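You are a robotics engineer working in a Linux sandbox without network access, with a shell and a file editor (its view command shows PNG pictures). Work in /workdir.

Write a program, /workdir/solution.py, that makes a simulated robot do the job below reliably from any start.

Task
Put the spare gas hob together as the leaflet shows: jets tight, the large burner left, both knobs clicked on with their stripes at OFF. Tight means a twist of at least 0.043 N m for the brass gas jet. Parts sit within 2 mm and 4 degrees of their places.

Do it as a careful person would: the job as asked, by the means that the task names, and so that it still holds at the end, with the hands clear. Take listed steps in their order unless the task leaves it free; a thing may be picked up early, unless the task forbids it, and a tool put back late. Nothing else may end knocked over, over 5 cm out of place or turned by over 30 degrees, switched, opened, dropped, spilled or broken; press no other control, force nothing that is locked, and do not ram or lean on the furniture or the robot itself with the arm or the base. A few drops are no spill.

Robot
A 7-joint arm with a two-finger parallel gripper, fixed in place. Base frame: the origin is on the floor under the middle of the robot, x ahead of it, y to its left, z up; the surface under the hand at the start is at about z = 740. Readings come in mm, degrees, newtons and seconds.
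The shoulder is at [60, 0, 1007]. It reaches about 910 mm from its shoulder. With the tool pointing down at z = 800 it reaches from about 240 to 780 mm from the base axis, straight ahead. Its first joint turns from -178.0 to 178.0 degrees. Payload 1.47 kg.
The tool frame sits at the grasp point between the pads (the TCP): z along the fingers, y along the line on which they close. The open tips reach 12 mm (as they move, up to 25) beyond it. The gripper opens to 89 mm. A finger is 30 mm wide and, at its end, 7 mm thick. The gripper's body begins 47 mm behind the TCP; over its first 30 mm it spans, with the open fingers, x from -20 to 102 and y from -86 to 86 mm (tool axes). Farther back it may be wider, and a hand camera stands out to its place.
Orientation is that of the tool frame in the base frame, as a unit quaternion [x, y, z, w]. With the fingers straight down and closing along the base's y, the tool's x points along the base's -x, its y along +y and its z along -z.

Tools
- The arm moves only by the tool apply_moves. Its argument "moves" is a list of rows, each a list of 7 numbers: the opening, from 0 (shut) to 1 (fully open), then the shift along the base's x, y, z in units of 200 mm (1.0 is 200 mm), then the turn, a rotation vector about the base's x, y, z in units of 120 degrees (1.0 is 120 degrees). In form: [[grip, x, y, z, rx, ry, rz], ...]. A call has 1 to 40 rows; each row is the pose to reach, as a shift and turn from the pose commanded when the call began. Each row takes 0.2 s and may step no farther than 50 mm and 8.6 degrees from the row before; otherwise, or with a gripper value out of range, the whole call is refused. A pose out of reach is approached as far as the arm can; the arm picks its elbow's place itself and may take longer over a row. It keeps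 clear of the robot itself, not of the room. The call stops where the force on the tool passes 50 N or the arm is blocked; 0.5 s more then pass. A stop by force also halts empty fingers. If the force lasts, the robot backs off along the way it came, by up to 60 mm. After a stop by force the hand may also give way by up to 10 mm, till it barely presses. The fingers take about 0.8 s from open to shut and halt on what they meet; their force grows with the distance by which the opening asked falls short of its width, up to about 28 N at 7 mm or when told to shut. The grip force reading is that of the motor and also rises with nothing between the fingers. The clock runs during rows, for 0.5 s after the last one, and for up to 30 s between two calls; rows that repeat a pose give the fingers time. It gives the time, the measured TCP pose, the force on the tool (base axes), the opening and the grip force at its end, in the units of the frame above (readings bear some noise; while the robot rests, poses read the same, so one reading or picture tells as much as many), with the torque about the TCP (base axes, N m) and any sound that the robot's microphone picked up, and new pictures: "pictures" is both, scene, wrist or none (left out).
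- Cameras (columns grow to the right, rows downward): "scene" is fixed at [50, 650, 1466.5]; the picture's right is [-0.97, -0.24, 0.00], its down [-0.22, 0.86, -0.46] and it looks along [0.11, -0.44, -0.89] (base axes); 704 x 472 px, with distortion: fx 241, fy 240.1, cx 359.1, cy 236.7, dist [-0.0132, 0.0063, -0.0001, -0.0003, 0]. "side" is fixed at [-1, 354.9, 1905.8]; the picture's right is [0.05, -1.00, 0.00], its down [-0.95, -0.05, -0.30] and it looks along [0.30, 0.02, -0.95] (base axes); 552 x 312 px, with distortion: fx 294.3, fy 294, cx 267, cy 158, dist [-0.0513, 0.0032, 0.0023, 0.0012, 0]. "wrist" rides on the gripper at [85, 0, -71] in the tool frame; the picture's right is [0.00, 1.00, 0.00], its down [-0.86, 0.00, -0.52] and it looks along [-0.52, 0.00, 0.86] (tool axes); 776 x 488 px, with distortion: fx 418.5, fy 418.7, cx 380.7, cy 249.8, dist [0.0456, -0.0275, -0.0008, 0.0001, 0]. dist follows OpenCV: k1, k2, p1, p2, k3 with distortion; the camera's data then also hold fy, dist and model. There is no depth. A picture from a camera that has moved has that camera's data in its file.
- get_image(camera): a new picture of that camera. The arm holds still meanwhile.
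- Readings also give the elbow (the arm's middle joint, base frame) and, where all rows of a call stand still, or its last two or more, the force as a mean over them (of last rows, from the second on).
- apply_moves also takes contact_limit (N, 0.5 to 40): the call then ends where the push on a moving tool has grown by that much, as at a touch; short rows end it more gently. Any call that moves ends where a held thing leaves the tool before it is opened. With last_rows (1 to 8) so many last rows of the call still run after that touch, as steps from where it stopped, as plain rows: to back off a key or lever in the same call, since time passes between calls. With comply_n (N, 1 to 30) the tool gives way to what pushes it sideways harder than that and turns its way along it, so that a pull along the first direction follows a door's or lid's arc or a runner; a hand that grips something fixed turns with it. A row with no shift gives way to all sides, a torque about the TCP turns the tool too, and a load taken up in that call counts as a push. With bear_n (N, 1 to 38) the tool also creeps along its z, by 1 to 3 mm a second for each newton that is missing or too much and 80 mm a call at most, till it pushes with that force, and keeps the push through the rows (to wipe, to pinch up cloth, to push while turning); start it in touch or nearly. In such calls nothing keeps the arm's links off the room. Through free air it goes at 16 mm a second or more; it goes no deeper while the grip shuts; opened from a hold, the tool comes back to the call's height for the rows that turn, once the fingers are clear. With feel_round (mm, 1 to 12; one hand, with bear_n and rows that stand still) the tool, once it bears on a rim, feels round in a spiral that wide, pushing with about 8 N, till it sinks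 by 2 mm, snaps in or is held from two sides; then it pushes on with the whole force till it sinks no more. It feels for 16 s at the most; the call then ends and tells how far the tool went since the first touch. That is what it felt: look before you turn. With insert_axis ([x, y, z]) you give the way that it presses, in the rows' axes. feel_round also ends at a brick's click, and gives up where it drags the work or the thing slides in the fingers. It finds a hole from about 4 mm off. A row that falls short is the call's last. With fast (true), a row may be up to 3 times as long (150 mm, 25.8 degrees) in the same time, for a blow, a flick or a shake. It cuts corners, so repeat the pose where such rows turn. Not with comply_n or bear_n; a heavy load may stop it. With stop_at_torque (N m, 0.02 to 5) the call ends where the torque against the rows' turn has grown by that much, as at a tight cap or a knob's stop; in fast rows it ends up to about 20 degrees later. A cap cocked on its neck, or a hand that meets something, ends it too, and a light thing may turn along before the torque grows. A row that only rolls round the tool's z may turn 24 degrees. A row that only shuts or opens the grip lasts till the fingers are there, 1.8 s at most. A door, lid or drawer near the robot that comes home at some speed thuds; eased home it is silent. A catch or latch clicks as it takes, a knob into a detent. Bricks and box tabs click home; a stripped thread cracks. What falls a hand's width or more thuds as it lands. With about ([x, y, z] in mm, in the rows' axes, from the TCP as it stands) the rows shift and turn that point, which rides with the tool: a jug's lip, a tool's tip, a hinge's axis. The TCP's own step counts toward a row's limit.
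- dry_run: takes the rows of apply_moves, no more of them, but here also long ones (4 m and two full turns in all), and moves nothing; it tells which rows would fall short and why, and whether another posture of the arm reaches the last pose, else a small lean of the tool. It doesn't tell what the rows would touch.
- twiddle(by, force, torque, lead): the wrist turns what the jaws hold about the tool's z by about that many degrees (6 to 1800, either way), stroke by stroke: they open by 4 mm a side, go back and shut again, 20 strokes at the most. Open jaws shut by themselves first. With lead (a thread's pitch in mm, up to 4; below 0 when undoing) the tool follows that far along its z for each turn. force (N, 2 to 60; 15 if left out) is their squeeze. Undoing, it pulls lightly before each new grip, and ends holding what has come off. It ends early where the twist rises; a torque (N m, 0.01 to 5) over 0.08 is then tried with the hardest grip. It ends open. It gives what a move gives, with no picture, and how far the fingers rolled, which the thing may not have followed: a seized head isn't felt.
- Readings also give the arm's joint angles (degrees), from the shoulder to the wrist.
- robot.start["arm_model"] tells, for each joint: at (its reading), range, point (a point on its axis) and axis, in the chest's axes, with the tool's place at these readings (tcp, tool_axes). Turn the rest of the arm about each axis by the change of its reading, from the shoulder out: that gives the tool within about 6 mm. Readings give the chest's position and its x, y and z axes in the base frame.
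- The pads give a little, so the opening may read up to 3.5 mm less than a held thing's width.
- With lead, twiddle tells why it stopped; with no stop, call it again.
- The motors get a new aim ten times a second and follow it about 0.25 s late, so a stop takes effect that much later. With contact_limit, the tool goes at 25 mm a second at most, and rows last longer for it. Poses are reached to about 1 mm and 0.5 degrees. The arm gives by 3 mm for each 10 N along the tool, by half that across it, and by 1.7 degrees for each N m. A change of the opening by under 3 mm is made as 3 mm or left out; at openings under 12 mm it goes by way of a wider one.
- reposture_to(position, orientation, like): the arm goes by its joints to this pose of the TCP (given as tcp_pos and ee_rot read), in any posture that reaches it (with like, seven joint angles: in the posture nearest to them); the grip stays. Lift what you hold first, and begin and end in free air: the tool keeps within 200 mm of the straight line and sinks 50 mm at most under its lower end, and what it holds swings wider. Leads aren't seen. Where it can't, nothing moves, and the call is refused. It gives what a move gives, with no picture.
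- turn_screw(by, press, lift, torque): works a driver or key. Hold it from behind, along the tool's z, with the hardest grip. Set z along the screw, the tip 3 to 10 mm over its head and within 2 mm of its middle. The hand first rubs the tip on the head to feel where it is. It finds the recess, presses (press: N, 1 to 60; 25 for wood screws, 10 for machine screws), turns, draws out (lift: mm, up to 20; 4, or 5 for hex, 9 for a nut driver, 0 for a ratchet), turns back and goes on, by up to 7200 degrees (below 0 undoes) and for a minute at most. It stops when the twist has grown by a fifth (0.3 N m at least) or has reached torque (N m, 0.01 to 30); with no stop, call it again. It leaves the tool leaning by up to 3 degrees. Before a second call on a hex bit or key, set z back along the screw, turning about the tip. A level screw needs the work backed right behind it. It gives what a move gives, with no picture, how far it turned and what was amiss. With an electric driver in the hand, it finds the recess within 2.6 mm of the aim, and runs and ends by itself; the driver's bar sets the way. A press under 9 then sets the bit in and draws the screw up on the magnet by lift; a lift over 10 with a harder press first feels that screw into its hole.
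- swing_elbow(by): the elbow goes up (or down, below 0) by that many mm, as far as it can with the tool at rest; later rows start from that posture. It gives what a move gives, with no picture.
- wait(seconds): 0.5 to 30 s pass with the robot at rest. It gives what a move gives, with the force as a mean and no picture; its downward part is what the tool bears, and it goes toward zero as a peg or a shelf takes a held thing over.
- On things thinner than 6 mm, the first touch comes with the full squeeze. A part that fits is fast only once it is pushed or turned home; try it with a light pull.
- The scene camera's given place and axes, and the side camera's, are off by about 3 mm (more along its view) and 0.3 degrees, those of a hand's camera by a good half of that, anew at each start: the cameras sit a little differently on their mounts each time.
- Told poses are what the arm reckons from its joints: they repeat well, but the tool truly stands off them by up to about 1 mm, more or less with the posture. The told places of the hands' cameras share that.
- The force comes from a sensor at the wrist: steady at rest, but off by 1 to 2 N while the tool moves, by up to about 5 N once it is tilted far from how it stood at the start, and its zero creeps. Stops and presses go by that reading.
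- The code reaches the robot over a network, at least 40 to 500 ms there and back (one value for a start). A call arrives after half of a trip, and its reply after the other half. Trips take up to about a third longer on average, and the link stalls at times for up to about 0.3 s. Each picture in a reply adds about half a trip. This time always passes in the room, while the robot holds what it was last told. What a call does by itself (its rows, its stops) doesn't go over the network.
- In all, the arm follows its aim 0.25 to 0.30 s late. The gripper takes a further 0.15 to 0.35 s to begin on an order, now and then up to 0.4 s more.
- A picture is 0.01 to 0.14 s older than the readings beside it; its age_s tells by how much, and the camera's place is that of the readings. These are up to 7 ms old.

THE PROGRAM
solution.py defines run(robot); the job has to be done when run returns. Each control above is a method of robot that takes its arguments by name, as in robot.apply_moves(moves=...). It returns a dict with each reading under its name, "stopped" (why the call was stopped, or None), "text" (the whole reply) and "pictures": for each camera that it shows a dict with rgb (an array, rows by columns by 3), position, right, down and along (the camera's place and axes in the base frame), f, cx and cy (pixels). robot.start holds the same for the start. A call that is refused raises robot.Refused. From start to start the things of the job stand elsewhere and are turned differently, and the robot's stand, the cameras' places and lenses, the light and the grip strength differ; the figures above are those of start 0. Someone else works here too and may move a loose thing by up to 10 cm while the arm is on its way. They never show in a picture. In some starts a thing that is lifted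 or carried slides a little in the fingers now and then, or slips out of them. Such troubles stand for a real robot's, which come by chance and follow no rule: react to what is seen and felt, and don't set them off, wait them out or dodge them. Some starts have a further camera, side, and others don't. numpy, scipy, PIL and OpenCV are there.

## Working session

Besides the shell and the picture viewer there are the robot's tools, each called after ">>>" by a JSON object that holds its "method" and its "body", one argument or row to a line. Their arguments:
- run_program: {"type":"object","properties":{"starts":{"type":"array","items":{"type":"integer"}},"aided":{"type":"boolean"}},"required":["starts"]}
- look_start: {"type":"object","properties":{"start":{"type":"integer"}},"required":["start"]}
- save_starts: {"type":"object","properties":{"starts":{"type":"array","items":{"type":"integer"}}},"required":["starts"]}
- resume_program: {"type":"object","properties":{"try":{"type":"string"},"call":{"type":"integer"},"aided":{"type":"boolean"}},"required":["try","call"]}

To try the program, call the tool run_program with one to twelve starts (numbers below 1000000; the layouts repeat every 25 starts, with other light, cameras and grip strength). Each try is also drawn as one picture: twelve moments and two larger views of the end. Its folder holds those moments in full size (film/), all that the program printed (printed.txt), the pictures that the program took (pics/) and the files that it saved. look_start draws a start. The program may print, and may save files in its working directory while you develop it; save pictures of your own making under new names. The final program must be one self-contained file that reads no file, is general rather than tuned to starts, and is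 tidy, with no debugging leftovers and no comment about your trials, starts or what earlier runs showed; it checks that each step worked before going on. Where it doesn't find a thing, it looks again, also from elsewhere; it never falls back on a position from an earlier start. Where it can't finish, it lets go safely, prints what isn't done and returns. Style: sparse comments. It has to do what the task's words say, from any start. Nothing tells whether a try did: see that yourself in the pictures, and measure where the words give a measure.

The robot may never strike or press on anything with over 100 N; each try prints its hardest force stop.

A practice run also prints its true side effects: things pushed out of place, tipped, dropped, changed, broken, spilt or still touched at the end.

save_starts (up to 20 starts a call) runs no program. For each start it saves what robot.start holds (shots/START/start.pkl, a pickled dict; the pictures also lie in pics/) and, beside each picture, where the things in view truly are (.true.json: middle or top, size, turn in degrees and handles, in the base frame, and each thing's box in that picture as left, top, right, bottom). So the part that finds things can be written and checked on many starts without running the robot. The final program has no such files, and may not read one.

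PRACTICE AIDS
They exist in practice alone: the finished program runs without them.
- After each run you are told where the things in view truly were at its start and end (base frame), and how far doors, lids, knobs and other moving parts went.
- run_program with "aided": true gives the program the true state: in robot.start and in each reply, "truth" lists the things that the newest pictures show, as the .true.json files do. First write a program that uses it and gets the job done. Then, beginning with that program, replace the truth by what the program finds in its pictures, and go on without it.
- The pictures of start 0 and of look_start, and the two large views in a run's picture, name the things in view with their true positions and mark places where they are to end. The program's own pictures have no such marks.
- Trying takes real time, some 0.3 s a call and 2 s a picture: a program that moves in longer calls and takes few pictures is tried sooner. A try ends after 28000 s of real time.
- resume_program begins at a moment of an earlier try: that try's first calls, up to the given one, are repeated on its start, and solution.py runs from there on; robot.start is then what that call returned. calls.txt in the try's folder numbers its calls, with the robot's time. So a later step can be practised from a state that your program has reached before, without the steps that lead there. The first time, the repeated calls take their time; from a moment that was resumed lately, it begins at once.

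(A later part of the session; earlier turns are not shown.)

```bash
cd /workdir && sed -n 420,816p src/f_job.py
```

```text
                try:
                    found = examine(part, p)
                except OutOfReach:
                    found = None
                if found:
                    return found
                dead_ends.append(p)
        raise GaveUp(f'the {part.name} is not to be found')

    # Gripping

    def clutter(self, view, hand, width, opening):
        """How much that is not bare table lies where the open fingers come down."""
        x, y = np.meshgrid(np.linspace(-20, 20, 11), np.linspace(width / 2 + 4, opening / 2 + 24, 10))
        weight = np.tile(ramp(y, opening / 2 + 26, opening / 2 + 8), (2, 1))
        R = Rz(heading_of(hand.R))
        foot = at_height(hand.p + hand.R[:, 2] * tip(opening), TABLE + 10)
        points = foot + np.tile(x, (2, 1))[..., None] * R[:, 0] + np.vstack([y, -y])[..., None] * R[:, 1]
        rgb, seen = view.sample(view.project(points))
        return float(((1 - materials(rgb)['red']) * seen * weight).sum() / weight.sum())

    def choose_grasp(self, part, pose, view):
        middle = middle_of(part, pose)
        level, options = level_of(points_of(part, pose).min(0)), []
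        if tilt_of(pose) < 1 or not handling(part).band:
            options += upright_grasps(part, pose)
        if handling(part).band:
            detour = 200 if options else 0
            options += [(cost + detour, grasp) for cost, grasp in wall_grasps(part, pose, level, self.on_bench(middle))]
        ranked = []
        for cost, grasp in sorted(options, key=lambda o: o[0]):
            if ranked and cost > min(r[0] for r in ranked) + 12:
                break
            hand, opening = grasp.hand, grasp.width + 2 * handling(part).room
            if within_reach(hand) and within_reach(Pose(at_height(hand.p, self.headroom + 45), hand.R), 0):
                depth = max(self.intrusion(hand, opening), self.intrusion(hand, grasp.width))
                if depth > 12:
                    continue
                cost += 60 * depth + 100 * (depth > 0)
                if level == TABLE and part is not SUPPORT and not (part is KNOB and grasp.ready):
                    cost += 150 * self.clutter(view, hand, grasp.width, opening)
                ranked.append((cost, grasp))
        if not ranked:
            raise Trouble(f'the {part.name} is out of reach')
        ranked.sort(key=lambda r: r[0])
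        close = [grasp for cost, grasp in ranked if cost < ranked[0][0] + 12]
        return close[self.misses % len(close)]

    def still_there(self, view, part, pose):
        if self.behind_hob(pose.p, view):
            return True
        if part is JET:
            rgb, seen, _ = view.plan(middle_of(JET, pose), 5, .5)
            return np.maximum(materials(rgb)['brass'], ~seen).mean() > .4
        now, share = fit_outline([view], part.outline, pose, on_level(part))
        return share > .4 and norm(now.p - pose.p) < 3

    def grip(self, part, pose, grasp):
        arm, (hand, width, ready), points = self.arm, grasp, points_of(part, pose)
        place = at_height(middle_of(part, pose), level_of(points.min(0)))
        self.leads[part.name] = [place]
        self.visited += [(other, place) for other, _ in STEPS]
        arm.rise(self.cruise)
        arm.opening = width + 2 * handling(part).room
        arm.wary |= self.intrusion(hand, arm.opening) > 0
        way = (UP - hand.R[:, 1] * hand.R[2, 1]) / (1 - hand.R[2, 1] ** 2)
        tips = (hand.p + hand_points(width) @ hand.R.T)[:, 2].min()
        above = Pose(hand.p + way * (points[:, 2].max() - tips + 12), hand.R)
        arm.travel(above, max(above.p[2], self.cruise), empty=True)
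        if (part is JET or tilt_of(pose) < 1) and self.misses < 3 and not self.still_there(self.snap(), part, pose):
            raise Trouble(f'the {part.name} is no longer where it was')
        if arm.go(hand.p - way * 3 * (hand.R[2, 0] > .8), step=2.5, contact_limit=3):
            if arm.p[2] > hand.p[2] + 2.5:
                raise Trouble(f'the fingers met something beside the {part.name}')
            arm.go(arm.p + UP * 1.1)
        arm.grip(0)
        if not max(width - 3, 1) < arm.width < width + 2.5:
            raise Trouble(f'the fingers did not get the {part.name}')
        inside, axes = arm.R.T @ (pose.p - arm.p), arm.R.T @ pose.R
        inside[1] = np.sign(inside[1]) * 54 if part is RING else -axes[1, 2] * part.height / 2 * (not ready)
        self.held = Held(part, inside, axes, width)
        if ready and tilt_of(pose) < 1 and place[2] == TABLE:
            self.origins[part.name] = pose

    def has_part(self):
        return self.held is not None and self.arm.width > max(self.held.width - 3, 1)

    def held_at(self, hand):
        """The held part's pose when the hand is at this one."""
        return Pose(hand.p + hand.R @ self.held.p, hand.R @ self.held.R)

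    def is_fast(self):
        """A light pull on the gripped part; a loose one comes up with it."""
        arm, start = self.arm, self.arm.p
        if not arm.go(start + UP * 12, step=1.5, contact_limit=9 if self.held.part is SUPPORT else 4):
            return False
        arm.go(start)
        return True

    def ease_out(self):
        """Lifts a part that lies against a burner up and away from it."""
        middle = middle_of(self.held.part, self.held_at(self.arm.measured))
        for side in (LEFT, RIGHT):
            away = (middle - self.place_of(JET, side).p) * FLAT
            if 20 < norm(away) < 75:
                self.arm.go(self.arm.p + UP * 16 + away / norm(away) * 10, step=2, contact_limit=8)

    def resting(self, place, R):
        """The hand's pose that has the held part rest on a level surface at place."""
        pose = self.held_at(Pose(0, R))
        return Pose(place - at_height(middle_of(self.held.part, pose), points_of(self.held.part, pose)[:, 2].min()), R)

    def carry(self, hand, least=0.):
        """Brings the hand over this pose, with the held part clear of everything."""
        height = max(least, *[self.resting(UP * (self.headroom + 20), R).p[2] for R in (self.arm.R, hand.R)])
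        self.arm.travel(Pose(at_height(hand.p, height), hand.R), height)
        if not self.has_part():
            raise Trouble(f'the {self.held.part.name} is no longer in the fingers')

    def carry_to_hob(self, hand):
        """As carry, but makes sure that the hob is still there. Returns a picture from over the pose."""
        self.carry(hand)
        view = self.snap()
        if self.setbacks >= 3 or self.hob_unmoved(view):
            return view
        for x in (20, -30):
            self.carry(Pose(self.on_hob(vec(x, -125, 0)), tool(self.back, np.clip(pitch_of(hand.R), 0, 20))), 880)
            if self.hob_unmoved(self.snap()):
                self.carry(hand)
                return self.snap()
        self.put_back()
        raise Trouble('the hob is not to be seen in its place')

    def let_go(self):
        pose = self.held_at(self.arm.measured)
        self.leads[self.held.part.name], self.last_axis = [self.below(middle_of(self.held.part, pose))], pose.R[:, 2]
        self.arm.grip(min(self.arm.width + 9, 89))
        self.held = None

    def resting_hand(self, place, headings=()):
        """A pose that puts the held part down at place, as upright as may be; these headings are preferred."""
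        pitch, now = release(self.held.part, self.held.R[:, 2])[0], heading_of(self.arm.R) - azimuth(self.arm.p)
        others = azimuth(place) + now + np.array(sorted(range(-180, 180, 10), key=abs))
        hands = [self.resting(place, tool(heading, pitch)) for heading in (*headings, *others)
                 if wrist_allows(place, heading, pitch)]
        return min(hands, key=lambda hand: max(1.5, self.intrusion(Pose(hand.p + UP * 3, hand.R), self.arm.width + 9))
                   + 100 * (not within_reach(hand)))

    def put_down(self, hand):
        arm = self.arm
        self.carry(hand)
        arm.descend(at_height(arm.p, min(arm.p[2], hand.p[2] + 18)))
        if not arm.lower(hand.p[2] - 8, step=1.5):
            arm.lower(self.resting(UP * (TABLE - 8), arm.R).p[2], step=2)
        self.let_go()

    def put_back(self):
        """Puts the held part where such a part was last taken from the table."""
        origin = self.origins.get(self.held.part.name)
        headings = bearing(origin.R[:, 0]) + np.arange(0, 360, 90) if origin and self.held.part is SUPPORT else ()
        hand = origin and self.resting_hand(origin.p, headings)
        self.put_down(hand if hand and within_reach(hand) else self.resting_hand(self.on_hob(BENCH)))

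    def put_on_bench(self, headings=()):
        """Puts the held part between the spindles: upright if it can, else so that a low hand can take it."""
        part, bench = self.held.part, self.on_hob(BENCH)
        pitch, left = release(part, self.held.R[:, 2])
        if left > handling(part).topple and handling(part).lying < 180:
            headings = [self.back + (50 if part is KNOB else 90) + 180 - bearing(tool(0, pitch) @ self.held.R[:, 2])]
        if left > 3:
            self.strays.add(part.name)
        hand = self.resting_hand(bench, headings)
        if not self.over_hob(self.arm.p):
            self.carry_to_hob(hand)
        self.put_down(hand)

    def draw_near(self):
        """Slides the gripped support along the hob's side till an upright hand reaches it."""
        arm = self.arm
        upright, way = tool(heading_of(arm.R)), -self.hob.R[:, 1]
        start = arm.p + arm.R[:, 2] * 25 + UP * 115
        distance = next((d for d in range(30, 160, 10) if within_reach(Pose(start + way * d, upright), 15)), 160)
        arm.go(arm.p + UP * 1.5)
        arm.go(arm.p + way * distance, step=5, contact_limit=12)
        self.let_go()

    # Fitting

    def in_hand(self, view):
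        """How far forward the held part seems to sit in the hand, and the share of its outline that fits."""
        ahead, across = along(heading_of(view.hand.R)), view.hand.R[:, 1]
        give = np.array([[*ahead * 5, 0, 0, 0], [*across, 0, 0, 0], [0, 0, 0, *across * 3]])
        pose, share = fit_outline([view], self.held.part.outline, self.held_at(view.hand), give)
        return (pose.p - view.hand.p) @ view.hand.R[:, 0], share

    def has_slid(self, first, view):
        (before, was), (now, share) = self.in_hand(first), self.in_hand(view)
        return share < .55 * was or abs(now - before) > 2.5

    def aim(self, part, side):
        """The hand's pose that puts the held part in its place."""
        place, pitch = self.place_of(part, side).p, release(part, self.held.R[:, 2])[0]
        swings = vec(0, 30, -30, 60, -60, 45, -45, 15, -15)
        headings = [self.back] if part is KNOB or part is SUPPORT else azimuth(place) + swings
        hands = [Pose(place - R @ self.held.p, R) for R in [tool(heading, pitch) for heading in headings]]
        free = (hand for hand in hands if within_reach(hand, 12) and self.intrusion(hand, self.arm.width + 9) < 2)
        return next(free, hands[0])

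    def lower_home(self, part, hand):
        """Lowers the held part to its seat, feeling for the way in where it catches. Returns how far short it is."""
        arm, z = self.arm, hand.p[2]
        arm.descend(hand.p + UP * (handling(part).entry + 3), hand.R)
        arm.lower(z - 6)
        for reach in (2, 3.5):
            if arm.p[2] < z + handling(part).short:
                break
            arm.send([Pose(arm.p, arm.R)] * 3, bear_n=4, feel_round=reach, insert_axis=[0, 0, -1])
            arm.lower(z - 6)
        return arm.p[2] - z

    def start_thread(self):
        for _ in range(2):
            self.arm.send([Pose(self.arm.p, Rz(-12 * k) @ self.arm.R) for k in range(1, 6)], bear_n=3)
        if not self.is_fast():
            raise Trouble('the jet has not caught its thread')

    def tighten(self):
        arm = self.arm
        arm.grip(22)
        self.held = None
        arm.go(arm.p, Rz(azimuth(arm.p) - heading_of(arm.R)) @ arm.R)
        for _ in range(4):
            arm.adopt(self.robot.twiddle(by=1200, force=15, torque=.07, lead=1.))
            if 'rose to the torque' in arm.reply['text']:
                break
            if arm.reply['stopped']:
                raise Trouble(arm.reply['stopped'])
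        arm.opening = arm.width
        rest = self.robot.wait(seconds=.5)['moment'][2]
        arm.grip(0)
        twist = 0.
        for _ in range(12):
            arm.send([Pose(arm.p, Rz(-2.5) @ arm.R)] * 2)
            twist = arm.reply['moment'][2] - rest
            if twist > .065:
                break
        arm.grip(22)
        if twist <= .065:
            raise Trouble('the jet is not tight')

    def click_on(self):
        for force in (14, 24, 33, 40):
            self.arm.lower(self.arm.p[2] - 30, limit=force, step=1)
            if 'snap' in self.arm.reply['text'] or 'click' in self.arm.reply['text']:
                break
        else:
            if not self.is_fast():
                raise Trouble('the knob did not click on')
        self.let_go()

    def put_in_place(self, part, side):
        first, hand = self.snap(), self.aim(part, side)
        if self.has_slid(first, self.carry_to_hob(hand)) and self.setbacks < 5:
            raise Trouble(f'the {part.name} has slid in the fingers')
        short = self.lower_home(part, hand)
        if short > handling(part).short or (short < -2.5 and part in CROWNS + CAPS):
            self.arm.wary = True
            self.clear_hand()
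            self.inspect()
            raise Trouble(f'the {part.name} does not find its seat')
        if part is JET:
            self.start_thread()
            self.tighten()
        elif part is KNOB:
            self.click_on()
        else:
            self.let_go()

    def advance(self, part, side):
        """Takes the part one stage on; True once it is fitted."""
        pose, view = self.find(part, side)
        in_place = tilt_of(pose) < 1 and norm(pose.p - self.place_of(part, side).p) < 3.5
        if in_place and part is not JET and part is not KNOB:
            self.confirmed.append((part, side))
            return True
        grasp = self.choose_grasp(part, pose, view)
        self.grip(part, pose, grasp)
        self.misses = 0
        if in_place and self.is_fast():
            self.confirmed.append((part, side))
            self.tighten() if part is JET else self.let_go()
            return True
        self.ease_out()
        if not grasp.ready:
            self.put_on_bench()
        elif part is KNOB and self.held.R[0, 0] < 0:
            self.put_on_bench([self.back + 90])
        elif part is SUPPORT and tilt_of(pose) < 1 and pitch_of(grasp.hand.R) > 5 and level_of(pose.p) == TABLE:
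            self.draw_near()
        else:
            self.put_in_place(part, side)
            return True
        return False

    def sits_right(self, view, part, side):
        place = self.place_of(part, side)
        pose, share = fit_outline([view], part.outline, place, on_level(part))
        return share > .55 and norm(pose.p - place.p) < 3.5 and norm(rotvec(pose.R @ place.R.T)) < 4

    def inspect(self):
        """Looks whether the fitted parts sit right, and strikes off those that don't."""
        view = self.watch_hob()
        covers = [(kind(part), side) for part, side in self.fitted]
        for part, side in self.fitted[::-1]:
            hidden = (handling(part).cover, side) in covers
            if hidden or (part, side) in self.confirmed or self.sits_right(view, part, side):
                continue
            place = vec(side * 50, -110 if part is KNOB else -70, 0)
            if not any(self.sits_right(self.watch_hob(place, 235, twist), part, side) for twist in (0, 40)):
                print(f'the {part.name} does not sit right')
                self.fitted.remove((part, side))
                self.leads[part.name] = [self.below(self.place_of(part, side).p)]
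                self.strays.add(part.name)
                self.arm.wary = True

    def clear_hand(self):
        """Leaves the hand empty and in free air."""
        arm = self.arm
        if self.has_part():
            if self.held.part in (JET, KNOB) and self.over_hob(arm.p) and self.is_fast():
                self.let_go()
            elif self.held.part in (RING, SUPPORT):
                self.put_back()
            else:
                self.put_down(self.resting_hand(self.on_hob(BENCH)))
        elif self.held:
            self.leads[self.held.part.name] = [self.below(middle_of(self.held.part, self.held_at(arm.measured)))]
            self.strays.add(self.held.part.name)
            self.held = None
        elif arm.opening == 0:
            arm.grip(min(arm.width + 9, 89))
        arm.rise(self.cruise)

    def run(self):
        self.find_hob()
        self.calibrate()
        setbacks, troubled = Counter(), False
        while troubled or len(self.fitted) < len(STEPS):
            part, side = next((step for step in STEPS if step not in self.fitted), STEPS[-1])
            self.setbacks = setbacks[part.name, side]
            if self.setbacks >= 10:
                raise GaveUp(f'the {part.name} would not go on')
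            try:
                if troubled:
                    self.clear_hand()
                    self.watch_hob()
                    troubled = False
                elif self.advance(part, side):
                    self.fitted.append((part, side))
                    self.leads.pop(part.name, None)
                    if all(step in self.fitted for step in STEPS if step[0] is part):
                        self.strays.discard(part.name)
                    self.arm.wary = bool(self.strays)
                    self.inspect()
                    setbacks[part.name, side] += 1
                else:
                    setbacks[part.name, side] += .25
            except (Trouble, self.robot.Refused) as trouble:
                print(f'{trouble}; trying again')
                setbacks[part.name, side] += 1
                if self.held is None:
                    self.strays.add(part.name)
                    self.misses += 1
                self.arm.wary = troubled = True

    def withdraw(self):
        for _ in range(3):
            try:
                if self.hob is not None:
                    self.clear_hand()
                self.arm.rise(950)
                return
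            except (Trouble, self.robot.Refused) as trouble:
                print(trouble)


def run(robot):
    job = Job(robot)
    try:
        job.run()
    except (Trouble, GaveUp, robot.Refused) as trouble:
        print(trouble)
    finally:
        job.withdraw()
        for part, side in STEPS:
            if (part, side) not in job.fitted:
                print(f"Not done: the {'left' if side == LEFT else 'right'} {part.name}")
```

```bash
cd /workdir && cat src/dev.py && cat src/e_search.py && cat mk.sh ev.sh ctx.sh brief.sh
```

```text
# ---- development hooks, not part of the final program
import pickle, sys, traceback, functools, time as _time
_LOG = open('log.txt', 'w'); _S = dict(n=0, pic=0, job=None, T=[], t=0)
def log(*a): print(*a, file=_LOG, flush=True)
def _r(x, k=1): return np.round(np.asarray(x, float), k).tolist()
def _where():
    names = [f.name for f in traceback.extract_stack() if f.name not in ('w', 'call', '_snap2', 'snap', '_run_code', '_run_module_as_main', '<module>', 'send', '_where', '<genexpr>', '<listcomp>', 'run', 'fit')]
    return '.'.join(names[-3:])
_KNOWN = ('time', 'tcp_pos', 'ee_rot', 'force:', 'moment', 'width', 'grasp_force', 'joint angles', 'elbow', 'chest', 'joints allow', 'mean force')
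class Proxy:
    def __init__(s, r): s._r = r; s.start = r.start; s.Refused = r.Refused
    def __getattr__(s, name):
        def call(**kw):
            _S['n'] += 1
            try: r = getattr(s._r, name)(**kw)
            except Exception as e: log(_S['n'], name, 'REFUSED', e); raise
            if name == 'get_image':
                _S['T'] = r.get('truth', []); _S['pic'] += 1; j = _S['job']; im = dict(r['pictures'][kw['camera']])
                im['rgb'] = cv2.imencode('.png', np.ascontiguousarray(im['rgb']))[1]
                pickle.dump(dict(im=im, hand=tuple(j.arm.measured), w=j.arm.width, fix=j.fix, gains=j.gains, hob=j.hob and tuple(j.hob), T=_S['T'], where=_where(),
                                 held=j.held and (j.held.part.name, j.held.p, j.held.R, j.held.width), fitted=[(p.name, q) for p, q in j.fitted]), open(f"v{_S['n']:04d}.pkl", 'wb'))
                log(_S['n'], 'PIC', _where())
            else:
                ex = [t for t in r['text'].split('\n') if not t.startswith(_KNOWN)]
                ex = ' '.join(ex).replace("the force on the tool changed by as much as was asked; the commanded pose now lies on the row's line, as far along as the tool got", 'TOUCH').replace('; the commanded pose is now the measured one', '')
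                _S['t'] = r['time']
                log(_S['n'], _where() if name == 'apply_moves' else name, 't', r['time'], r['tcp_pos'], 'F', r['force'], 'Mz', r['moment'][2], 'w', r['width'], 'q', np.round(r['joint angles']).astype(int).tolist(), ex)
            return r
        return call
def _true(part, p, T=None):
    T = [t for t in T or _S['T'] if part.name.split()[-1] == t['name'].split()[-1]]
    return min(T, key=lambda t: norm(vec(*t['centre']) - p)) if T else None
def _vs(part, pose):
    c = pose.p + pose.R[:, 2] * part.height / 2; t = _true(part, c)
    return '' if t is None else f"err {_r(c - t['centre'])} true tilt {t['tilt']} yaw {t['yaw']} mine {bearing(pose.R[:, 0]):.1f}"
def _hook(name, f):
    old = getattr(Job, name)
    @functools.wraps(old)
    def w(self, *a, **k):
        try: out = old(self, *a, **k)
        except (Trouble, GaveUp) as e:
            if not getattr(e, 'told', 0): e.told = 1; log('!!', name, e)
            raise
        try: t = f(self, out, *a, **k)
        except Exception as e: t = 'hook failed ' + repr(e)
        if t is not None: log('##', name, t)
        return out
    setattr(Job, name, w)
def _hob(j):
    T = [t for t in _S['T'] if t['name'] == 'spare gas hob']
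    s = f'{_r(j.hob.p)} {j.back - 90:.2f}'
    if T: R = Rz(T[0]['yaw']); s += f" err {_r((j.hob.p - at_height(T[0]['centre'], 790) - R @ [-11.2, 30.9, 0])[:2])} {wrap(j.back - 90 - T[0]['yaw']):.2f}"
    return s
_hook('locate_hob', lambda j, o: f'{o} {_hob(j)}')
_hook('calibrate', lambda j, o: f'{_r(j.fix, 2)} {_hob(j)}')
_hook('track_hob', lambda j, o, v: f'{o} {len(read_words(v, j.hob))} {_hob(j)}')
_hook('clear_hand', lambda *a: None); _hook('inspect', lambda *a: None); _hook('is_fast', lambda j, o: o)
_hook('hob_unmoved', lambda j, o, v: None if o else f'{o} {len(read_words(v, j.hob))}')
def _found(j, o, part, p, *a, **k):
    return f'{part.name} at {_r(j.in_hob_frame(p), 0)} -> ' + ('None' if not o else f'{_r(j.in_hob_frame(middle_of(part, o[0])))} tilt {tilt_of(o[0]):.0f} {_vs(part, o[0])}')
_hook('examine', _found); _hook('examine_fallen', _found)
_hook('look_round', lambda j, o, part, p, half: f'half {half} ' + ' | '.join(f'{_r(j.in_hob_frame(middle_of(part, q)), 0)} tilt {tilt_of(q):.0f}' for q in o[0][:3]) + f' cpu {_time.process_time():.0f}')
_hook('choose_grasp', lambda j, o, part, *a: f'ready {o.ready} w {o.width:.0f} twist {wrap(heading_of(o.hand.R) - azimuth(o.hand.p)):.0f} pitch {pitch_of(o.hand.R):.0f} roll {np.degrees(np.arcsin(o.hand.R[2, 1])):.0f} slack {slack(*o.hand):.0f} intr {j.intrusion(o.hand, o.width + 12):.0f}')
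_hook('resting_hand', lambda j, o, place, *a: f'at {_r(j.in_hob_frame(place), 0)} head {wrap(heading_of(o.R) - j.back):.0f} pitch {pitch_of(o.R):.0f} tilt {tilt_of(j.held_at(o)):.0f}')
def _inhand(j, o, v):
    x, share = o; p, R = v.hand; h = j.held; t = _true(h.part, p, getattr(v, 'T', None))
    s = f'{h.part.name} shift {x - h.p[0]:.1f} share {share:.2f}'
    if t: s += f" TRUE shift {_r(R.T @ (t['centre'] - p) - h.p - h.R[:, 2] * h.part.height / 2)} tilt {t['tilt']}"
    return s
_hook('in_hand', _inhand)
_hook('lower_home', lambda j, o, *a: f'short {o:.1f}')
def _sits(j, o, v, part, side):
    pl = j.place_of(part, side); t = _true(part, pl.p + UP * part.height / 2)
    q, share = fit_outline([v], part.outline, pl, on_level(part))
    return f"{part.name} {side} {o} share {share:.2f} off {norm(q.p - pl.p):.1f} " + ('' if not t else f"{_vs(part, pl)}")
_hook('sits_right', _sits)
_hook('advance', lambda j, o, part, side: f"DONE {part.name} {side} setbacks {j.setbacks} t {_S['t']} cpu {_time.process_time():.0f}" if o else None)
_init = Job.__init__
def _new(self, robot): _S['job'] = self; _init(self, robot)
Job.__init__ = _new
_run = run
def run(robot):
    _run(Proxy(robot)); print('calls', _S['n'], 'pictures', _S['pic'], 'time', _S['t'])
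_snap = Job.snap
def _snap2(self):
    v = _snap(self); v.T = _S['T']; return v
Job.snap = _snap2


GRAIN = .7


def attitudes(part):
    """Turns about 13 degrees apart that a fallen part may have."""
    for tilt in np.arange(0, {TUBE.name: 91, RING.name: 53, SUPPORT.name: 40}.get(part.name, 181), 180 / 14):
        spins = (range(0, 90, 6) if part is SUPPORT
                 else range(0, 180, 30) if part is KNOB and abs(tilt - 90) > 60 else (0,))
        for way, spin in product(np.linspace(0, 360, 1 + int(27 * np.sin(np.radians(tilt))), endpoint=False), spins):
            yield Rz(way) @ turn([tilt, 0, 0]) @ Rz(spin)


def to_plan(points, eye, centre, half):
    flat = eye[:2] + (points[..., :2] - eye[:2]) * (eye[2] - centre[2]) / (eye[2] - points[..., 2:])
    return np.clip(np.rint((flat - centre[:2] + half) / GRAIN), 0, 2 * round(half / GRAIN)).astype(int)


def edge_maps(view, centre, half, material, known):
    """Plans of the edges that run beside the material in each of eight directions, but for those of known parts."""
    rgb, seen, _ = view.plan(centre, half, GRAIN)
    gy, gx = np.gradient(np.sqrt(blur(rgb, .5) + 10), axis=(0, 1))
    slopes = np.array([norm(gy * np.cos(a) - gx * np.sin(a)) for a in np.arange(8) * np.pi / 8])
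    wanted = cv2.dilate(materials(rgb)[material], np.ones((7, 7)))
    for part, pose in known:
        points = pose.p + part.solid.outline(pose, view.eye)[:, :3] @ pose.R.T
        for pixel in to_plan(points, view.eye, centre, half):
            cv2.circle(wanted, pixel.tolist(), 2, 0, -1)
    edges = np.float32(ramp(slopes - 1.5 * np.roll(slopes, 4, 0), .08, .4) * wanted)
    return np.float32([np.where(seen, blur(cv2.dilate(way, np.ones((5, 5))), 1.5), .25) for way in edges])


def rough_poses(views, part, centre, half, levels, known):
    """Tries the part in every attitude at every place within half of centre. Returns (score, pose), best first.

    levels: pairs of a height that it may rest on and a test of the places where it may do so.
    """
    span = half + 30 + 1.3 * norm(part.solid.edges[:, :2]).max()
    maps = [edge_maps(view, centre, span, part.material, known) for view in views]
    diagonal = (centre + np.arange(-half, half + 1, 3.)[:, None]) * FLAT
    places = np.dstack(np.meshgrid(diagonal[:, 0], diagonal[:, 1], 0))
    layers = [(z, mask) for z, test in levels for mask in [test(places)] if mask.any()]
    found = []
    for R in attitudes(part):
        heights = vec(*[z for z, _ in layers]) - (part.solid.edges[:, :3] @ R[2]).min()
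        score = np.float32([mask - 1. for _, mask in layers]) * 100
        for view, edges in zip(views, maps):
            outline = part.solid.outline(Pose(centre, R), view.eye, 150)
            outline = outline[np.linspace(0, len(outline) - 1, 36).astype(int)]
            offsets, tangents, sight = outline[:, :3] @ R.T, outline[:, 3:6] @ R.T, view.eye - centre
            ways = np.rint(bearing((tangents - tangents[:, 2:] * sight / sight[2]).T) / 22.5).astype(int) % 8
            for layer, z in zip(score, heights):
                for way, pixels in zip(ways, to_plan(diagonal + UP * z + offsets[:, None], view.eye, centre, span)):
                    layer += edges[way].take(pixels[:, 1], 0).take(pixels[:, 0], 1)
        for _ in range(2):
            k, i, j = np.unravel_index(score.argmax(), score.shape)
            found.append((score[k, i, j], Pose(at_height(places[i, j], heights[k]), R)))
            score[:, max(i - 6, 0):i + 7, max(j - 6, 0):j + 7] = 0
    return sorted(found, key=lambda f: -f[0])


def middle_of(part, pose):
    return pose.p + pose.R[:, 2] * part.height / 2


def points_of(part, pose):
    return pose.p + part.solid.edges[:, :3] @ pose.R.T


def turned_over(pose, height):
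    """The pose of a part that is turned over about a level at this height above its foot."""
    return Pose(pose.p + pose.R[:, 2] * 2 * height, pose.R @ turn([180, 0, 0]))


def filled(view, part, pose):
    """How much of the part's silhouette is of its colour."""
    middle = middle_of(part, pose)
    rgb, seen = view.sample(view.project(middle + .75 * (points_of(part, pose) - middle))[None])
    return np.maximum(materials(rgb)[part.material], ~seen).mean()


def fallen_poses(views, part, centre, half, levels, known):
    """Poses in any attitude that fit pictures from several sides, as (share of edges that fit, pose), best first."""
    found, tried = [], []
    for _, pose in rough_poses(views, part, centre, half, levels, known):
        if len(tried) < 20 and all(norm(middle_of(part, pose) - middle_of(part, other)) > 9
                                   or pose.R[:, 2] @ other.R[:, 2] < .93 for other in tried):
            tried.append(pose)
            give = block_diag(np.eye(3) * 4, pose.R.T * 8)[:6 if part.solid.blocks else 5]
            spans = np.arange(7. if part in (RING, SUPPORT) else 4., 0, -1)
            pose, share = fit_outline(views, part.solid, pose, give, spans)
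            if part in (TUBE, *CROWNS, *CAPS) and abs(pose.R[2, 2]) > (.85 if part is TUBE else .5):
                band = 10.25 if part in CAPS else 13
                pose = pose if pose.R[2, 2] > 0 else turned_over(pose, band)
                if np.mean([wrong_side_up(view, part, pose) for view in views]) > .5:
                    pose = turned_over(pose, band)
                pose, share = fit_outline(views, part.solid, pose, give)
            if part in (KNOB, *CAPS):
                share *= ramp(np.mean([filled(view, part, pose) for view in views]), 0, .8)
            found.append((share, pose))
    return sorted(found, key=lambda f: -f[0])
#!/bin/bash
# mk.sh [final]: build solution.py
cd /workdir; cat src/a_geom.py src/b_arm.py src/c_vision.py src/d_hob.py src/e_parts.py src/e_search.py src/f_job.py > solution.py
[ "$1" = final ] || cat src/dev.py >> solution.py
[ -f "src/$1.py" ] && cat "src/$1.py" >> solution.py
python3 names.py; python3 -m py_compile solution.py && wc -l solution.py
#!/bin/bash
# ev.sh RUNDIR [width]: events round troubles
grep -E "^(!!|## (examine|look_round|choose_grasp|resting_hand|advance|in_hand|is_fast)|## sits_right.*False|[0-9]+ .*(REFUSED|crack))" runs/$1/log.txt | awk '/^!!/{t=1} {if(t||/DONE/)print} /DONE/{t=0}' | sed -E 's/ mine \S+$//; s/^## //; s/\.0([],])/\1/g' | cut -c1-${2:-170}
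#!/bin/bash
# ctx.sh RUN FROM TO : log between two call numbers
awk -v a=$2 -v b=$3 '$1+0>0{last=$1} last>=a && last<=b' runs/$1/log.txt | sed -E 's/ q \[[^]]*\]//; s/Mz \S+ //' | cut -c1-${4:-170}
#!/bin/bash
# brief.sh RUN : troubles, slides and odd things of each start of a run
for d in runs/$1*; do echo "== $d $(tail -1 $d/printed.txt)"; python3 - $d <<'P'
import sys,re
for l in open(sys.argv[1]+'/log.txt'):
    l=l.rstrip()
    if l.startswith('!!') or 'left the tool' in l or 'REFUSED' in l or 'thud' in l or 'crack' in l or 'hook failed' in l: print('  ',l[:170])
    elif l.startswith('## in_hand'):
        m=re.search(r'TRUE shift \[(.*)\] tilt (\S+)',l)
        if m:
            x,y,z=map(float,m[1].split(','))
            if max(abs(x),abs(z))>2.6 or float(m[2])>2: print('  ',l)
    elif l.startswith('## sits_right') and 'False' in l: print('  ',l)
    elif l.startswith('## examine'):
        m=re.search(r'err \[(.*?)\]',l)
        if m and max(abs(float(v)) for v in m[1].split(','))>2.4: print('  ',l)
P
done
```

```bash
cd /workdir && ls runs | grep ^030 && grep -nE "^!!|cannot|out of reach|at its end" runs/030_start17/log.txt | cut -c1-260 | head -40
```

```text
030_start17
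030_start23
030_start43
030_start48
32:30 swing_elbow t 54.1 [307.3, 51.8, 842.9] F [0.0, 0.1, 0.1] Mz 0.0 w 88.7 q [19, -24, 11, 163, -24, 53, 129] out of reach, approached as far as the arm can: row 1
40:38 look_at.travel.go t 65.0 [306.2, 34.8, 843.6] F [0.4, -0.1, -0.1] Mz -0.01 w 88.7 q [70, -98, -65, 181, -90, 98, 88] out of reach, approached as far as the arm can: row 9 (row 9: joint 4 at its end (1 is at the shoulder); short by 2.0 mm and 6.0 degrees)
41:!! examine the arm cannot follow the way
42:39 look_at.travel.go t 66.1 [308.5, 33.0, 844.0] F [-0.1, 0.0, -0.2] Mz -0.01 w 88.7 q [68, -98, -65, 181, -90, 96, 84] out of reach, approached as far as the arm can: row 1 (row 1: joint 4 at its end (1 is at the shoulder); short by 7.0 mm and 6.0 degrees)
91:81 swing_elbow t 138.9 [478.2, 37.7, 851.3] F [-0.2, -0.2, -0.2] Mz 0.01 w 13.6 q [135, -7, -120, 133, -34, 52, -56] out of reach, approached as far as the arm can: row 1
137:118 swing_elbow t 274.3 [582.0, -573.8, 850.7] F [0.0, 0.0, -0.2] Mz 0.02 w 88.7 q [-29, 53, -23, 76, -18, 23, 56] out of reach, approached as far as the arm can: row 1
155:135 swing_elbow t 297.8 [539.0, -574.3, 850.6] F [-0.1, 0.3, -0.4] Mz 0.01 w 88.7 q [-34, 46, -18, 85, -33, 21, 67] out of reach, approached as far as the arm can: row 1
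173:152 swing_elbow t 321.6 [344.4, -572.2, 849.5] F [0.0, 0.4, -0.2] Mz 0.03 w 88.7 q [-40, 29, -25, 112, -55, 14, 88] out of reach, approached as far as the arm can: row 1
178:157 swing_elbow t 328.7 [344.5, -575.0, 849.9] F [-0.3, 0.0, -0.2] Mz 0.05 w 88.7 q [-40, 30, -25, 112, -53, 14, 87] out of reach, approached as far as the arm can: row 1
183:162 swing_elbow t 335.3 [340.2, -574.7, 849.8] F [0.3, 0.2, -0.3] Mz -0.01 w 88.7 q [-41, 29, -26, 113, -55, 8, 83] out of reach, approached as far as the arm can: row 1
193:171 look_at.travel.go t 352.9 [459.2, 593.3, 850.3] F [0.4, -0.2, -0.3] Mz 0.04 w 88.7 q [47, 73, -6, 26, -142, -53, 127] out of reach, approached as far as the arm can: row 9 (row 9: the arm is stretched; short by 29.0 mm and 4.0 degrees)
194:172 travel.descend.go t 353.9 [460.5, 594.3, 849.4] F [0.2, 0.2, -0.1] Mz 0.02 w 88.7 q [47, 73, -7, 26, -142, -53, 127] out of reach, approached as far as the arm can: row 1 (row 1: the arm is stretched; short by 3.0 mm and 0.0 degrees)
196:174 look_at.travel.go t 355.9 [463.3, 593.7, 849.3] F [0.2, -0.1, -0.4] Mz 0.02 w 88.7 q [47, 74, -9, 25, -140, -53, 127] out of reach, approached as far as the arm can: row 1 (row 1: the arm is stretched; short by 32.0 mm and 1.0 degrees)
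197:175 travel.descend.go t 357.2 [465.0, 593.8, 846.1] F [0.3, 0.0, -0.1] Mz 0.03 w 88.7 q [48, 74, -10, 25, -138, -53, 126] out of reach, approached as far as the arm can: row 2 (row 2: the arm is stretched; short by 7.0 mm and 0.0 degrees)
200:178 look_at.travel.go t 360.5 [467.6, 593.6, 850.4] F [-0.2, 0.0, -0.6] Mz -0.02 w 88.7 q [48, 74, -13, 25, -135, -53, 125] out of reach, approached as far as the arm can: row 1 (row 1: the arm is stretched; short by 33.0 mm and 1.0 degrees)
201:179 travel.descend.go t 361.8 [470.9, 593.3, 850.4] F [0.3, -0.3, 0.0] Mz 0.03 w 88.7 q [48, 73, -17, 27, -130, -53, 123] out of reach, approached as far as the arm can: row 2 (row 2: the arm is stretched; short by 7.0 mm and 0.0 degrees)
203:181 look_at.travel.go t 363.7 [471.5, 593.2, 850.2] F [0.3, 0.1, -0.1] Mz 0.02 w 88.7 q [48, 74, -17, 26, -130, -53, 123] out of reach, approached as far as the arm can: row 1 (row 1: the arm is stretched; short by 34.0 mm and 1.0 degrees)
204:182 travel.descend.go t 365.0 [473.0, 593.3, 849.5] F [0.6, 0.0, -0.1] Mz 0.06 w 88.7 q [49, 74, -18, 26, -128, -53, 123] out of reach, approached as far as the arm can: row 1 (row 1: the arm is stretched; short by 3.0 mm and 0.0 degrees)
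207:184 look_at.travel.go t 368.2 [529.8, 511.3, 925.8] F [0.6, 0.0, 0.0] Mz 0.02 w 88.7 q [55, 68, -62, 31, -107, -67, 145] out of reach, approached as far as the arm can: row 4 (row 4: the arm is stretched; short by 28.0 mm and 6.0 degrees)
218:195 swing_elbow t 387.2 [361.3, -368.7, 987.2] F [0.0, -0.1, -0.1] Mz -0.01 w 88.7 q [-19, -17, -31, 138, -17, 33, 12] out of reach, approached as far as the arm can: row 1
222:199 swing_elbow t 392.7 [568.8, -404.0, 987.6] F [-0.4, -0.3, -0.2] Mz 0.02 w 88.7 q [-14, 19, -27, 100, 15, 38, -9] out of reach, approached as far as the arm can: row 1
227:204 swing_elbow t 407.0 [310.3, 50.2, 850.0] F [0.3, 0.0, -0.1] Mz -0.01 w 88.7 q [4, -27, 26, 163, -15, 52, 122] out of reach, approached as far as the arm can: row 1
232:209 swing_elbow t 413.6 [303.5, 52.9, 850.0] F [-0.1, -0.2, -0.1] Mz 0.01 w 88.7 q [6, -28, 26, 164, -14, 53, 122] out of reach, approached as far as the arm can: row 1
236:213 look_at.travel.go t 420.6 [307.3, 34.6, 850.5] F [0.0, 0.0, 0.0] Mz -0.01 w 88.7 q [70, -104, -65, 181, -90, 102, 83] out of reach, approached as far as the arm can: row 9 (row 9: joint 4 at its end (1 is at the shoulder); short by 2.0 mm and 3.0 degre
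237:!! examine the arm cannot follow the way
238:214 look_at.travel.go t 421.7 [308.9, 23.9, 851.4] F [0.3, 0.1, 0.1] Mz -0.02 w 88.7 q [67, -105, -65, 181, -90, 102, 81] out of reach, approached as far as the arm can: row 1 (row 1: joint 4 at its end (1 is at the shoulder); short by 33.0 mm and 4.0 degr
308:281 swing_elbow t 547.8 [584.2, 632.5, 850.3] F [0.0, 0.0, 0.1] Mz 0.0 w 88.7 q [39, 62, 14, 57, 33, 29, -65] out of reach, approached as far as the arm can: row 1
320:292 swing_elbow t 564.8 [446.2, 636.2, 850.6] F [0.1, 0.0, 0.2] Mz 0.0 w 88.7 q [47, 45, 13, 86, 54, 21, -85] out of reach, approached as far as the arm can: row 1
336:307 swing_elbow t 590.6 [629.7, 494.3, 987.3] F [0.4, -0.2, 0.1] Mz 0.01 w 88.7 q [47, 41, -9, 65, 8, 50, -4] out of reach, approached as far as the arm can: row 1
343:314 swing_elbow t 601.0 [401.2, -163.8, 987.8] F [-0.1, 0.2, 0.2] Mz -0.02 w 88.7 q [-3, -39, -22, 154, -24, 40, 18] out of reach, approached as far as the arm can: row 1
346:317 swing_elbow t 604.8 [409.8, -420.8, 988.2] F [-0.1, 0.0, -0.2] Mz 0.0 w 88.7 q [-4, -2, -46, 125, -3, 32, 2] out of reach, approached as far as the arm can: row 1
349:320 swing_elbow t 608.9 [618.8, -454.1, 986.9] F [-0.2, 0.2, -0.2] Mz -0.01 w 88.7 q [-22, 34, -24, 78, 18, 46, -10] out of reach, approached as far as the arm can: row 1
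354:325 swing_elbow t 624.0 [306.7, 50.7, 850.4] F [-0.2, 0.2, -0.1] Mz 0.01 w 88.7 q [16, -26, 14, 163, -21, 54, 127] out of reach, approached as far as the arm can: row 1
362:333 look_at.travel.go t 635.9 [307.5, 34.8, 850.0] F [-0.3, 0.3, 0.1] Mz -0.03 w 88.7 q [69, -104, -65, 182, -90, 101, 82] out of reach, approached as far as the arm can: row 9 (row 9: joint 4 at its end (1 is at the shoulder); short by 2.0 mm and 3.0 degr
363:!! examine the arm cannot follow the way
443:410 swing_elbow t 763.0 [627.9, 627.9, 850.0] F [0.1, 0.2, 0.1] Mz 0.02 w 88.7 q [31, 72, 29, 48, 16, 27, -60] out of reach, approached as far as the arm can: row 1
449:415 swing_elbow t 770.5 [405.6, 621.8, 850.2] F [0.1, 0.4, 0.2] Mz 0.02 w 88.7 q [37, 41, 26, 96, 30, 16, -68] out of reach, approached as far as the arm can: row 1
467:432 swing_elbow t 799.8 [538.7, 405.3, 987.9] F [0.1, 0.1, 0.2] Mz -0.01 w 88.7 q [72, 16, -34, 106, 15, 37, -10] out of reach, approached as far as the arm can: row 1
470:435 swing_elbow t 803.5 [329.9, 375.5, 988.2] F [0.3, 0.1, 0.2] Mz 0.0 w 88.7 q [81, -20, -26, 140, -16, 33, 12] out of reach, approached as far as the arm can: row 1
475:440 swing_elbow t 810.7 [311.1, -78.8, 987.4] F [0.0, -0.1, 0.2] Mz -0.01 w 88.7 q [-14, -67, -14, 166, 1, 59, -36] out of reach, approached as far as the arm can: row 1
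```

```bash
cd /workdir && sed -n 1,75p runs/030_start17/log.txt | sed -E 's/Mz \S+ //; s/ F \[[^]]*\]//' | cut -c1-230
```

```text
1 reposture_to t 4.2 [459.9, 14.3, 1006.9] w 88.7 q [0, -14, 2, 125, 0, 69, 0] 
2 look_at.travel.go t 5.9 [472.0, -2.8, 938.7] w 88.7 q [-1, -24, 0, 155, 1, 24, -1] 
3 PIC find_hob.locate_hob.look_at
## locate_hob True [591.9, 18.5, 790.0] -90.15 err [-0.1, -3.2] 0.85
4 look_at.travel.go t 8.0 [462.3, -1.3, 878.7] w 88.7 q [-1, -17, 1, 161, 0, 11, 0] 
5 PIC calibrate.look_at
6 look_at.travel.go t 11.5 [484.9, -23.4, 918.5] w 88.7 q [41, -6, -54, 132, 24, 56, -107] 
7 reposture_to t 13.1 [484.9, -23.2, 918.1] w 88.7 q [12, -4, -26, 132, 28, 57, -110] 
8 PIC calibrate.look_at
9 look_at.travel.go t 15.3 [493.0, 22.3, 899.2] w 88.7 q [18, -2, -14, 131, 0, 51, -77] 
10 PIC calibrate.look_at
11 look_at.travel.go t 18.8 [496.8, -1.1, 873.0] w 88.7 q [15, 1, -15, 132, 1, 46, -1] 
12 PIC calibrate.look_at
13 look_at.travel.go t 22.2 [493.1, -24.7, 899.0] w 88.7 q [12, -2, -15, 131, 0, 51, 77] 
14 PIC calibrate.look_at
15 look_at.travel.go t 24.5 [484.9, 20.4, 918.5] w 88.7 q [18, -4, -4, 132, -30, 58, 112] 
16 PIC calibrate.look_at
17 look_at.travel.go t 29.1 [576.5, 442.4, 987.9] w 88.7 q [28, 24, 15, 92, -9, 40, 5] 
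18 PIC calibrate.survey.look_at
19 look_at.travel.go t 31.6 [367.0, 412.0, 988.0] w 88.7 q [30, -9, 23, 132, 6, 31, -5] 
20 PIC calibrate.survey.look_at
21 look_at.travel.go t 34.2 [353.7, 154.2, 987.2] w 88.7 q [20, -50, 7, 162, 9, 43, -7] 
22 PIC calibrate.survey.look_at
23 look_at.travel.go t 37.1 [352.9, -117.7, 987.3] w 88.7 q [-17, -54, -4, 163, -6, 46, 4] 
24 PIC calibrate.survey.look_at
25 look_at.travel.go t 39.8 [365.4, -374.3, 987.6] w 88.7 q [-32, -14, -18, 137, -9, 32, 6] 
26 PIC calibrate.survey.look_at
27 look_at.travel.go t 43.0 [572.7, -405.3, 987.8] w 88.7 q [-26, 18, -14, 100, 7, 37, -4] 
28 PIC calibrate.survey.look_at
## calibrate [-1.27, -0.8, 1.78, -0.17, -0.09, -0.01] [591.2, 20.3, 790.0] -90.64 err [-0.9, -1.4] 0.36
29 look_at.travel.go t 52.7 [307.3, 51.9, 842.8] w 88.7 q [4, -27, 27, 164, -15, 51, 122] 
30 swing_elbow t 54.1 [307.3, 51.8, 842.9] w 88.7 q [19, -24, 11, 163, -24, 53, 129] out of reach, approached as far as the arm can: row 1
31 travel.descend.go t 55.2 [307.2, 51.8, 823.9] w 88.7 q [18, -20, 11, 164, -25, 49, 131] 
32 PIC find.examine.look_at
33 look_at.rise.go t 57.2 [306.5, 51.9, 843.0] w 88.7 q [19, -24, 11, 163, -23, 53, 129] 
34 look_at.travel.go t 59.0 [302.8, 52.7, 843.1] w 88.7 q [19, -25, 11, 164, -23, 54, 128] 
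35 travel.descend.go t 60.1 [302.5, 52.7, 822.9] w 88.7 q [18, -21, 12, 165, -25, 49, 132] 
36 PIC find.examine.look_at
37 look_at.rise.go t 62.1 [302.9, 52.7, 844.2] w 88.7 q [19, -26, 12, 164, -23, 53, 128] 
38 look_at.travel.go t 65.0 [306.2, 34.8, 843.6] w 88.7 q [70, -98, -65, 181, -90, 98, 88] out of reach, approached as far as the arm can: row 9 (row 9: joint 4 at its end (1 is at the shoulder); short by 2.0 mm and 6.0 degrees)
!! examine the arm cannot follow the way
39 look_at.travel.go t 66.1 [308.5, 33.0, 844.0] w 88.7 q [68, -98, -65, 181, -90, 96, 84] out of reach, approached as far as the arm can: row 1 (row 1: joint 4 at its end (1 is at the shoulder); short by 7.0 mm and 6.0 degrees)
40 travel.rise.go t 67.2 [308.5, 32.5, 884.6] w 88.7 q [74, -99, -52, 177, -77, 100, 85] 
41 travel.rise.go t 68.2 [307.9, 32.6, 903.2] w 88.7 q [77, -97, -46, 174, -72, 101, 86] 
42 reposture_to t 70.2 [308.2, 33.2, 902.8] w 88.7 q [28, -69, -12, 180, -35, 54, 57] 
43 travel.descend.go t 73.7 [351.1, -76.2, 824.3] w 88.7 q [51, -87, -85, 151, -63, 77, -60] 
44 PIC find.examine.look_at
## examine jet at [72.0, -235.0, -50.0] -> [67.8, -234.1, -43.0] tilt 90 err [0.3, -0.9, -0.0] true tilt 90 yaw 49.0 mine -132.0
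## choose_grasp ready False w 14 twist 57 pitch -0 roll 0 slack 424 intr 0
45 grip.rise.go t 75.9 [350.5, -76.8, 843.5] w 88.7 q [51, -87, -81, 151, -60, 79, -60] 
46 grip.travel.go t 77.9 [357.0, -44.7, 843.0] w 24.1 q [64, -66, -72, 155, -64, 75, -8] 
47 travel.rise.go t 79.0 [356.4, -45.0, 883.3] w 24.1 q [63, -67, -64, 153, -57, 80, -10] 
48 travel.rise.go t 80.0 [356.6, -45.2, 902.6] w 24.1 q [63, -67, -61, 151, -54, 83, -10] 
49 reposture_to t 81.9 [356.8, -44.4, 902.9] w 24.1 q [22, -34, -30, 155, -20, 57, -40] 
50 travel.descend.go t 83.3 [355.6, -45.1, 791.2] w 24.1 q [26, -14, -38, 163, -18, 29, -44] 
51 PIC advance.grip
52 advance.grip.go t 86.7 [356.8, -44.8, 766.1] w 24.1 q [29, -6, -41, 164, -12, 22, -48] 
53 advance.grip.grip t 88.4 [356.6, -44.8, 766.0] w 13.6 q [29, -6, -40, 164, -12, 22, -48] 
## resting_hand at [-0.0, -112.0, 0.0] head -90 pitch 0 tilt 90
54 travel.rise.go t 89.5 [356.3, -45.3, 806.2] w 13.6 q [25, -17, -37, 162, -19, 33, -43] 
55 travel.rise.go t 90.6 [356.6, -44.8, 847.1] w 13.6 q [23, -26, -34, 160, -20, 44, -41] 
56 carry.travel.go t 95.1 [479.7, 21.4, 847.2] w 13.6 q [17, 1, -14, 137, 0, 42, 94] 
57 PIC advance.put_on_bench.carry_to_hob
## hob_unmoved False 0
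58 travel.rise.go t 96.7 [479.1, 20.9, 880.5] w 13.6 q [17, -3, -14, 135, -1, 47, 94] 
59 carry.travel.go t 100.0 [466.0, 1.9, 879.7] w 13.6 q [18, -5, -17, 138, -2, 47, 2] 
60 PIC advance.put_on_bench.carry_to_hob
61 carry.travel.go t 104.0 [479.4, 21.0, 846.6] w 13.6 q [16, 1, -13, 137, 0, 41, 93] 
62 PIC advance.put_on_bench.carry_to_hob
63 carry.travel.go t 105.6 [479.2, 20.7, 846.7] w 13.6 q [16, 1, -13, 138, 0, 41, 94] 
64 put_down.descend.go t 106.6 [478.7, 20.9, 834.0] w 13.6 q [16, 3, -13, 138, 1, 39, 93] 
65 put_down.lower.go t 110.5 [479.5, 20.7, 816.0] w 13.6 q [16, 5, -13, 139, 2, 36, 92] stopped in row 15: TOUCH
66 put_down.let_go.grip t 112.4 [479.6, 20.7, 816.0] w 22.9 q [16, 5, -13, 139, 2, 36, 92] 
67 look_at.rise.go t 113.4 [478.5, 21.0, 843.2] w 22.9 q [16, 2, -13, 138, 0, 40, 94] 
68 look_at.travel.go t 117.0 [450.0, 19.3, 848.8] w 88.4 q [20, -13, -24, 163, -29, 5, 21] 
```

```bash
cd /workdir; ls; cat jlib.py | head -40
```

```text
__pycache__
ba.py
bak1
bak2
bak3
base.py
before_tidy.py
brief.sh
cal0.pkl
caldata.pkl
ctx.sh
e1.py
e2.py
e_stand.py
ev.sh
faces.pkl
fix1.pkl
fix10.pkl
fix13.pkl
fix3.pkl
good029.py
hobtrack.py
jlib.py
lay.py
lay2.py
lib.py
m.png
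m2.png
mk.sh
names.py
o1.txt
o2.txt
pics
runs
shots
solution.py
src
start0
stats.py
strays.pkl
t1.py
t10.py
t11.py
t12.py
t13.py
t14.py
t15.py
t16.py
t17.py
t18.py
t19.py
t2.py
t20.py
t21.py
t22.py
t23.py
t24.py
t25.py
t26.py
t27.py
t28.py
t29.py
t3.py
t30.py
t31.py
t32.py
t33.py
t4.py
t5.py
t6.py
t7.py
t8.py
t9.py
vw.py
import glob,json,pickle,time,sys
exec(''.join(open(f'/workdir/src/{n}.py').read() for n in ('a_geom','b_arm','c_vision','d_hob','e_parts','e_search','f_job')))
exec(open('/workdir/lib.py').read().split('\n',2)[2])
class Stub:
    start=dict(width=89,tcp_pos=[450,0,1093],ee_rot=[0,1,0,0],pictures={})
def job_at(v):
    j=Job(Stub()); j.hob=v.hob; j.fix=v.d['fix']; j.fitted=[(PARTS[n],s) for n,s in v.d['fitted']]; return j
```

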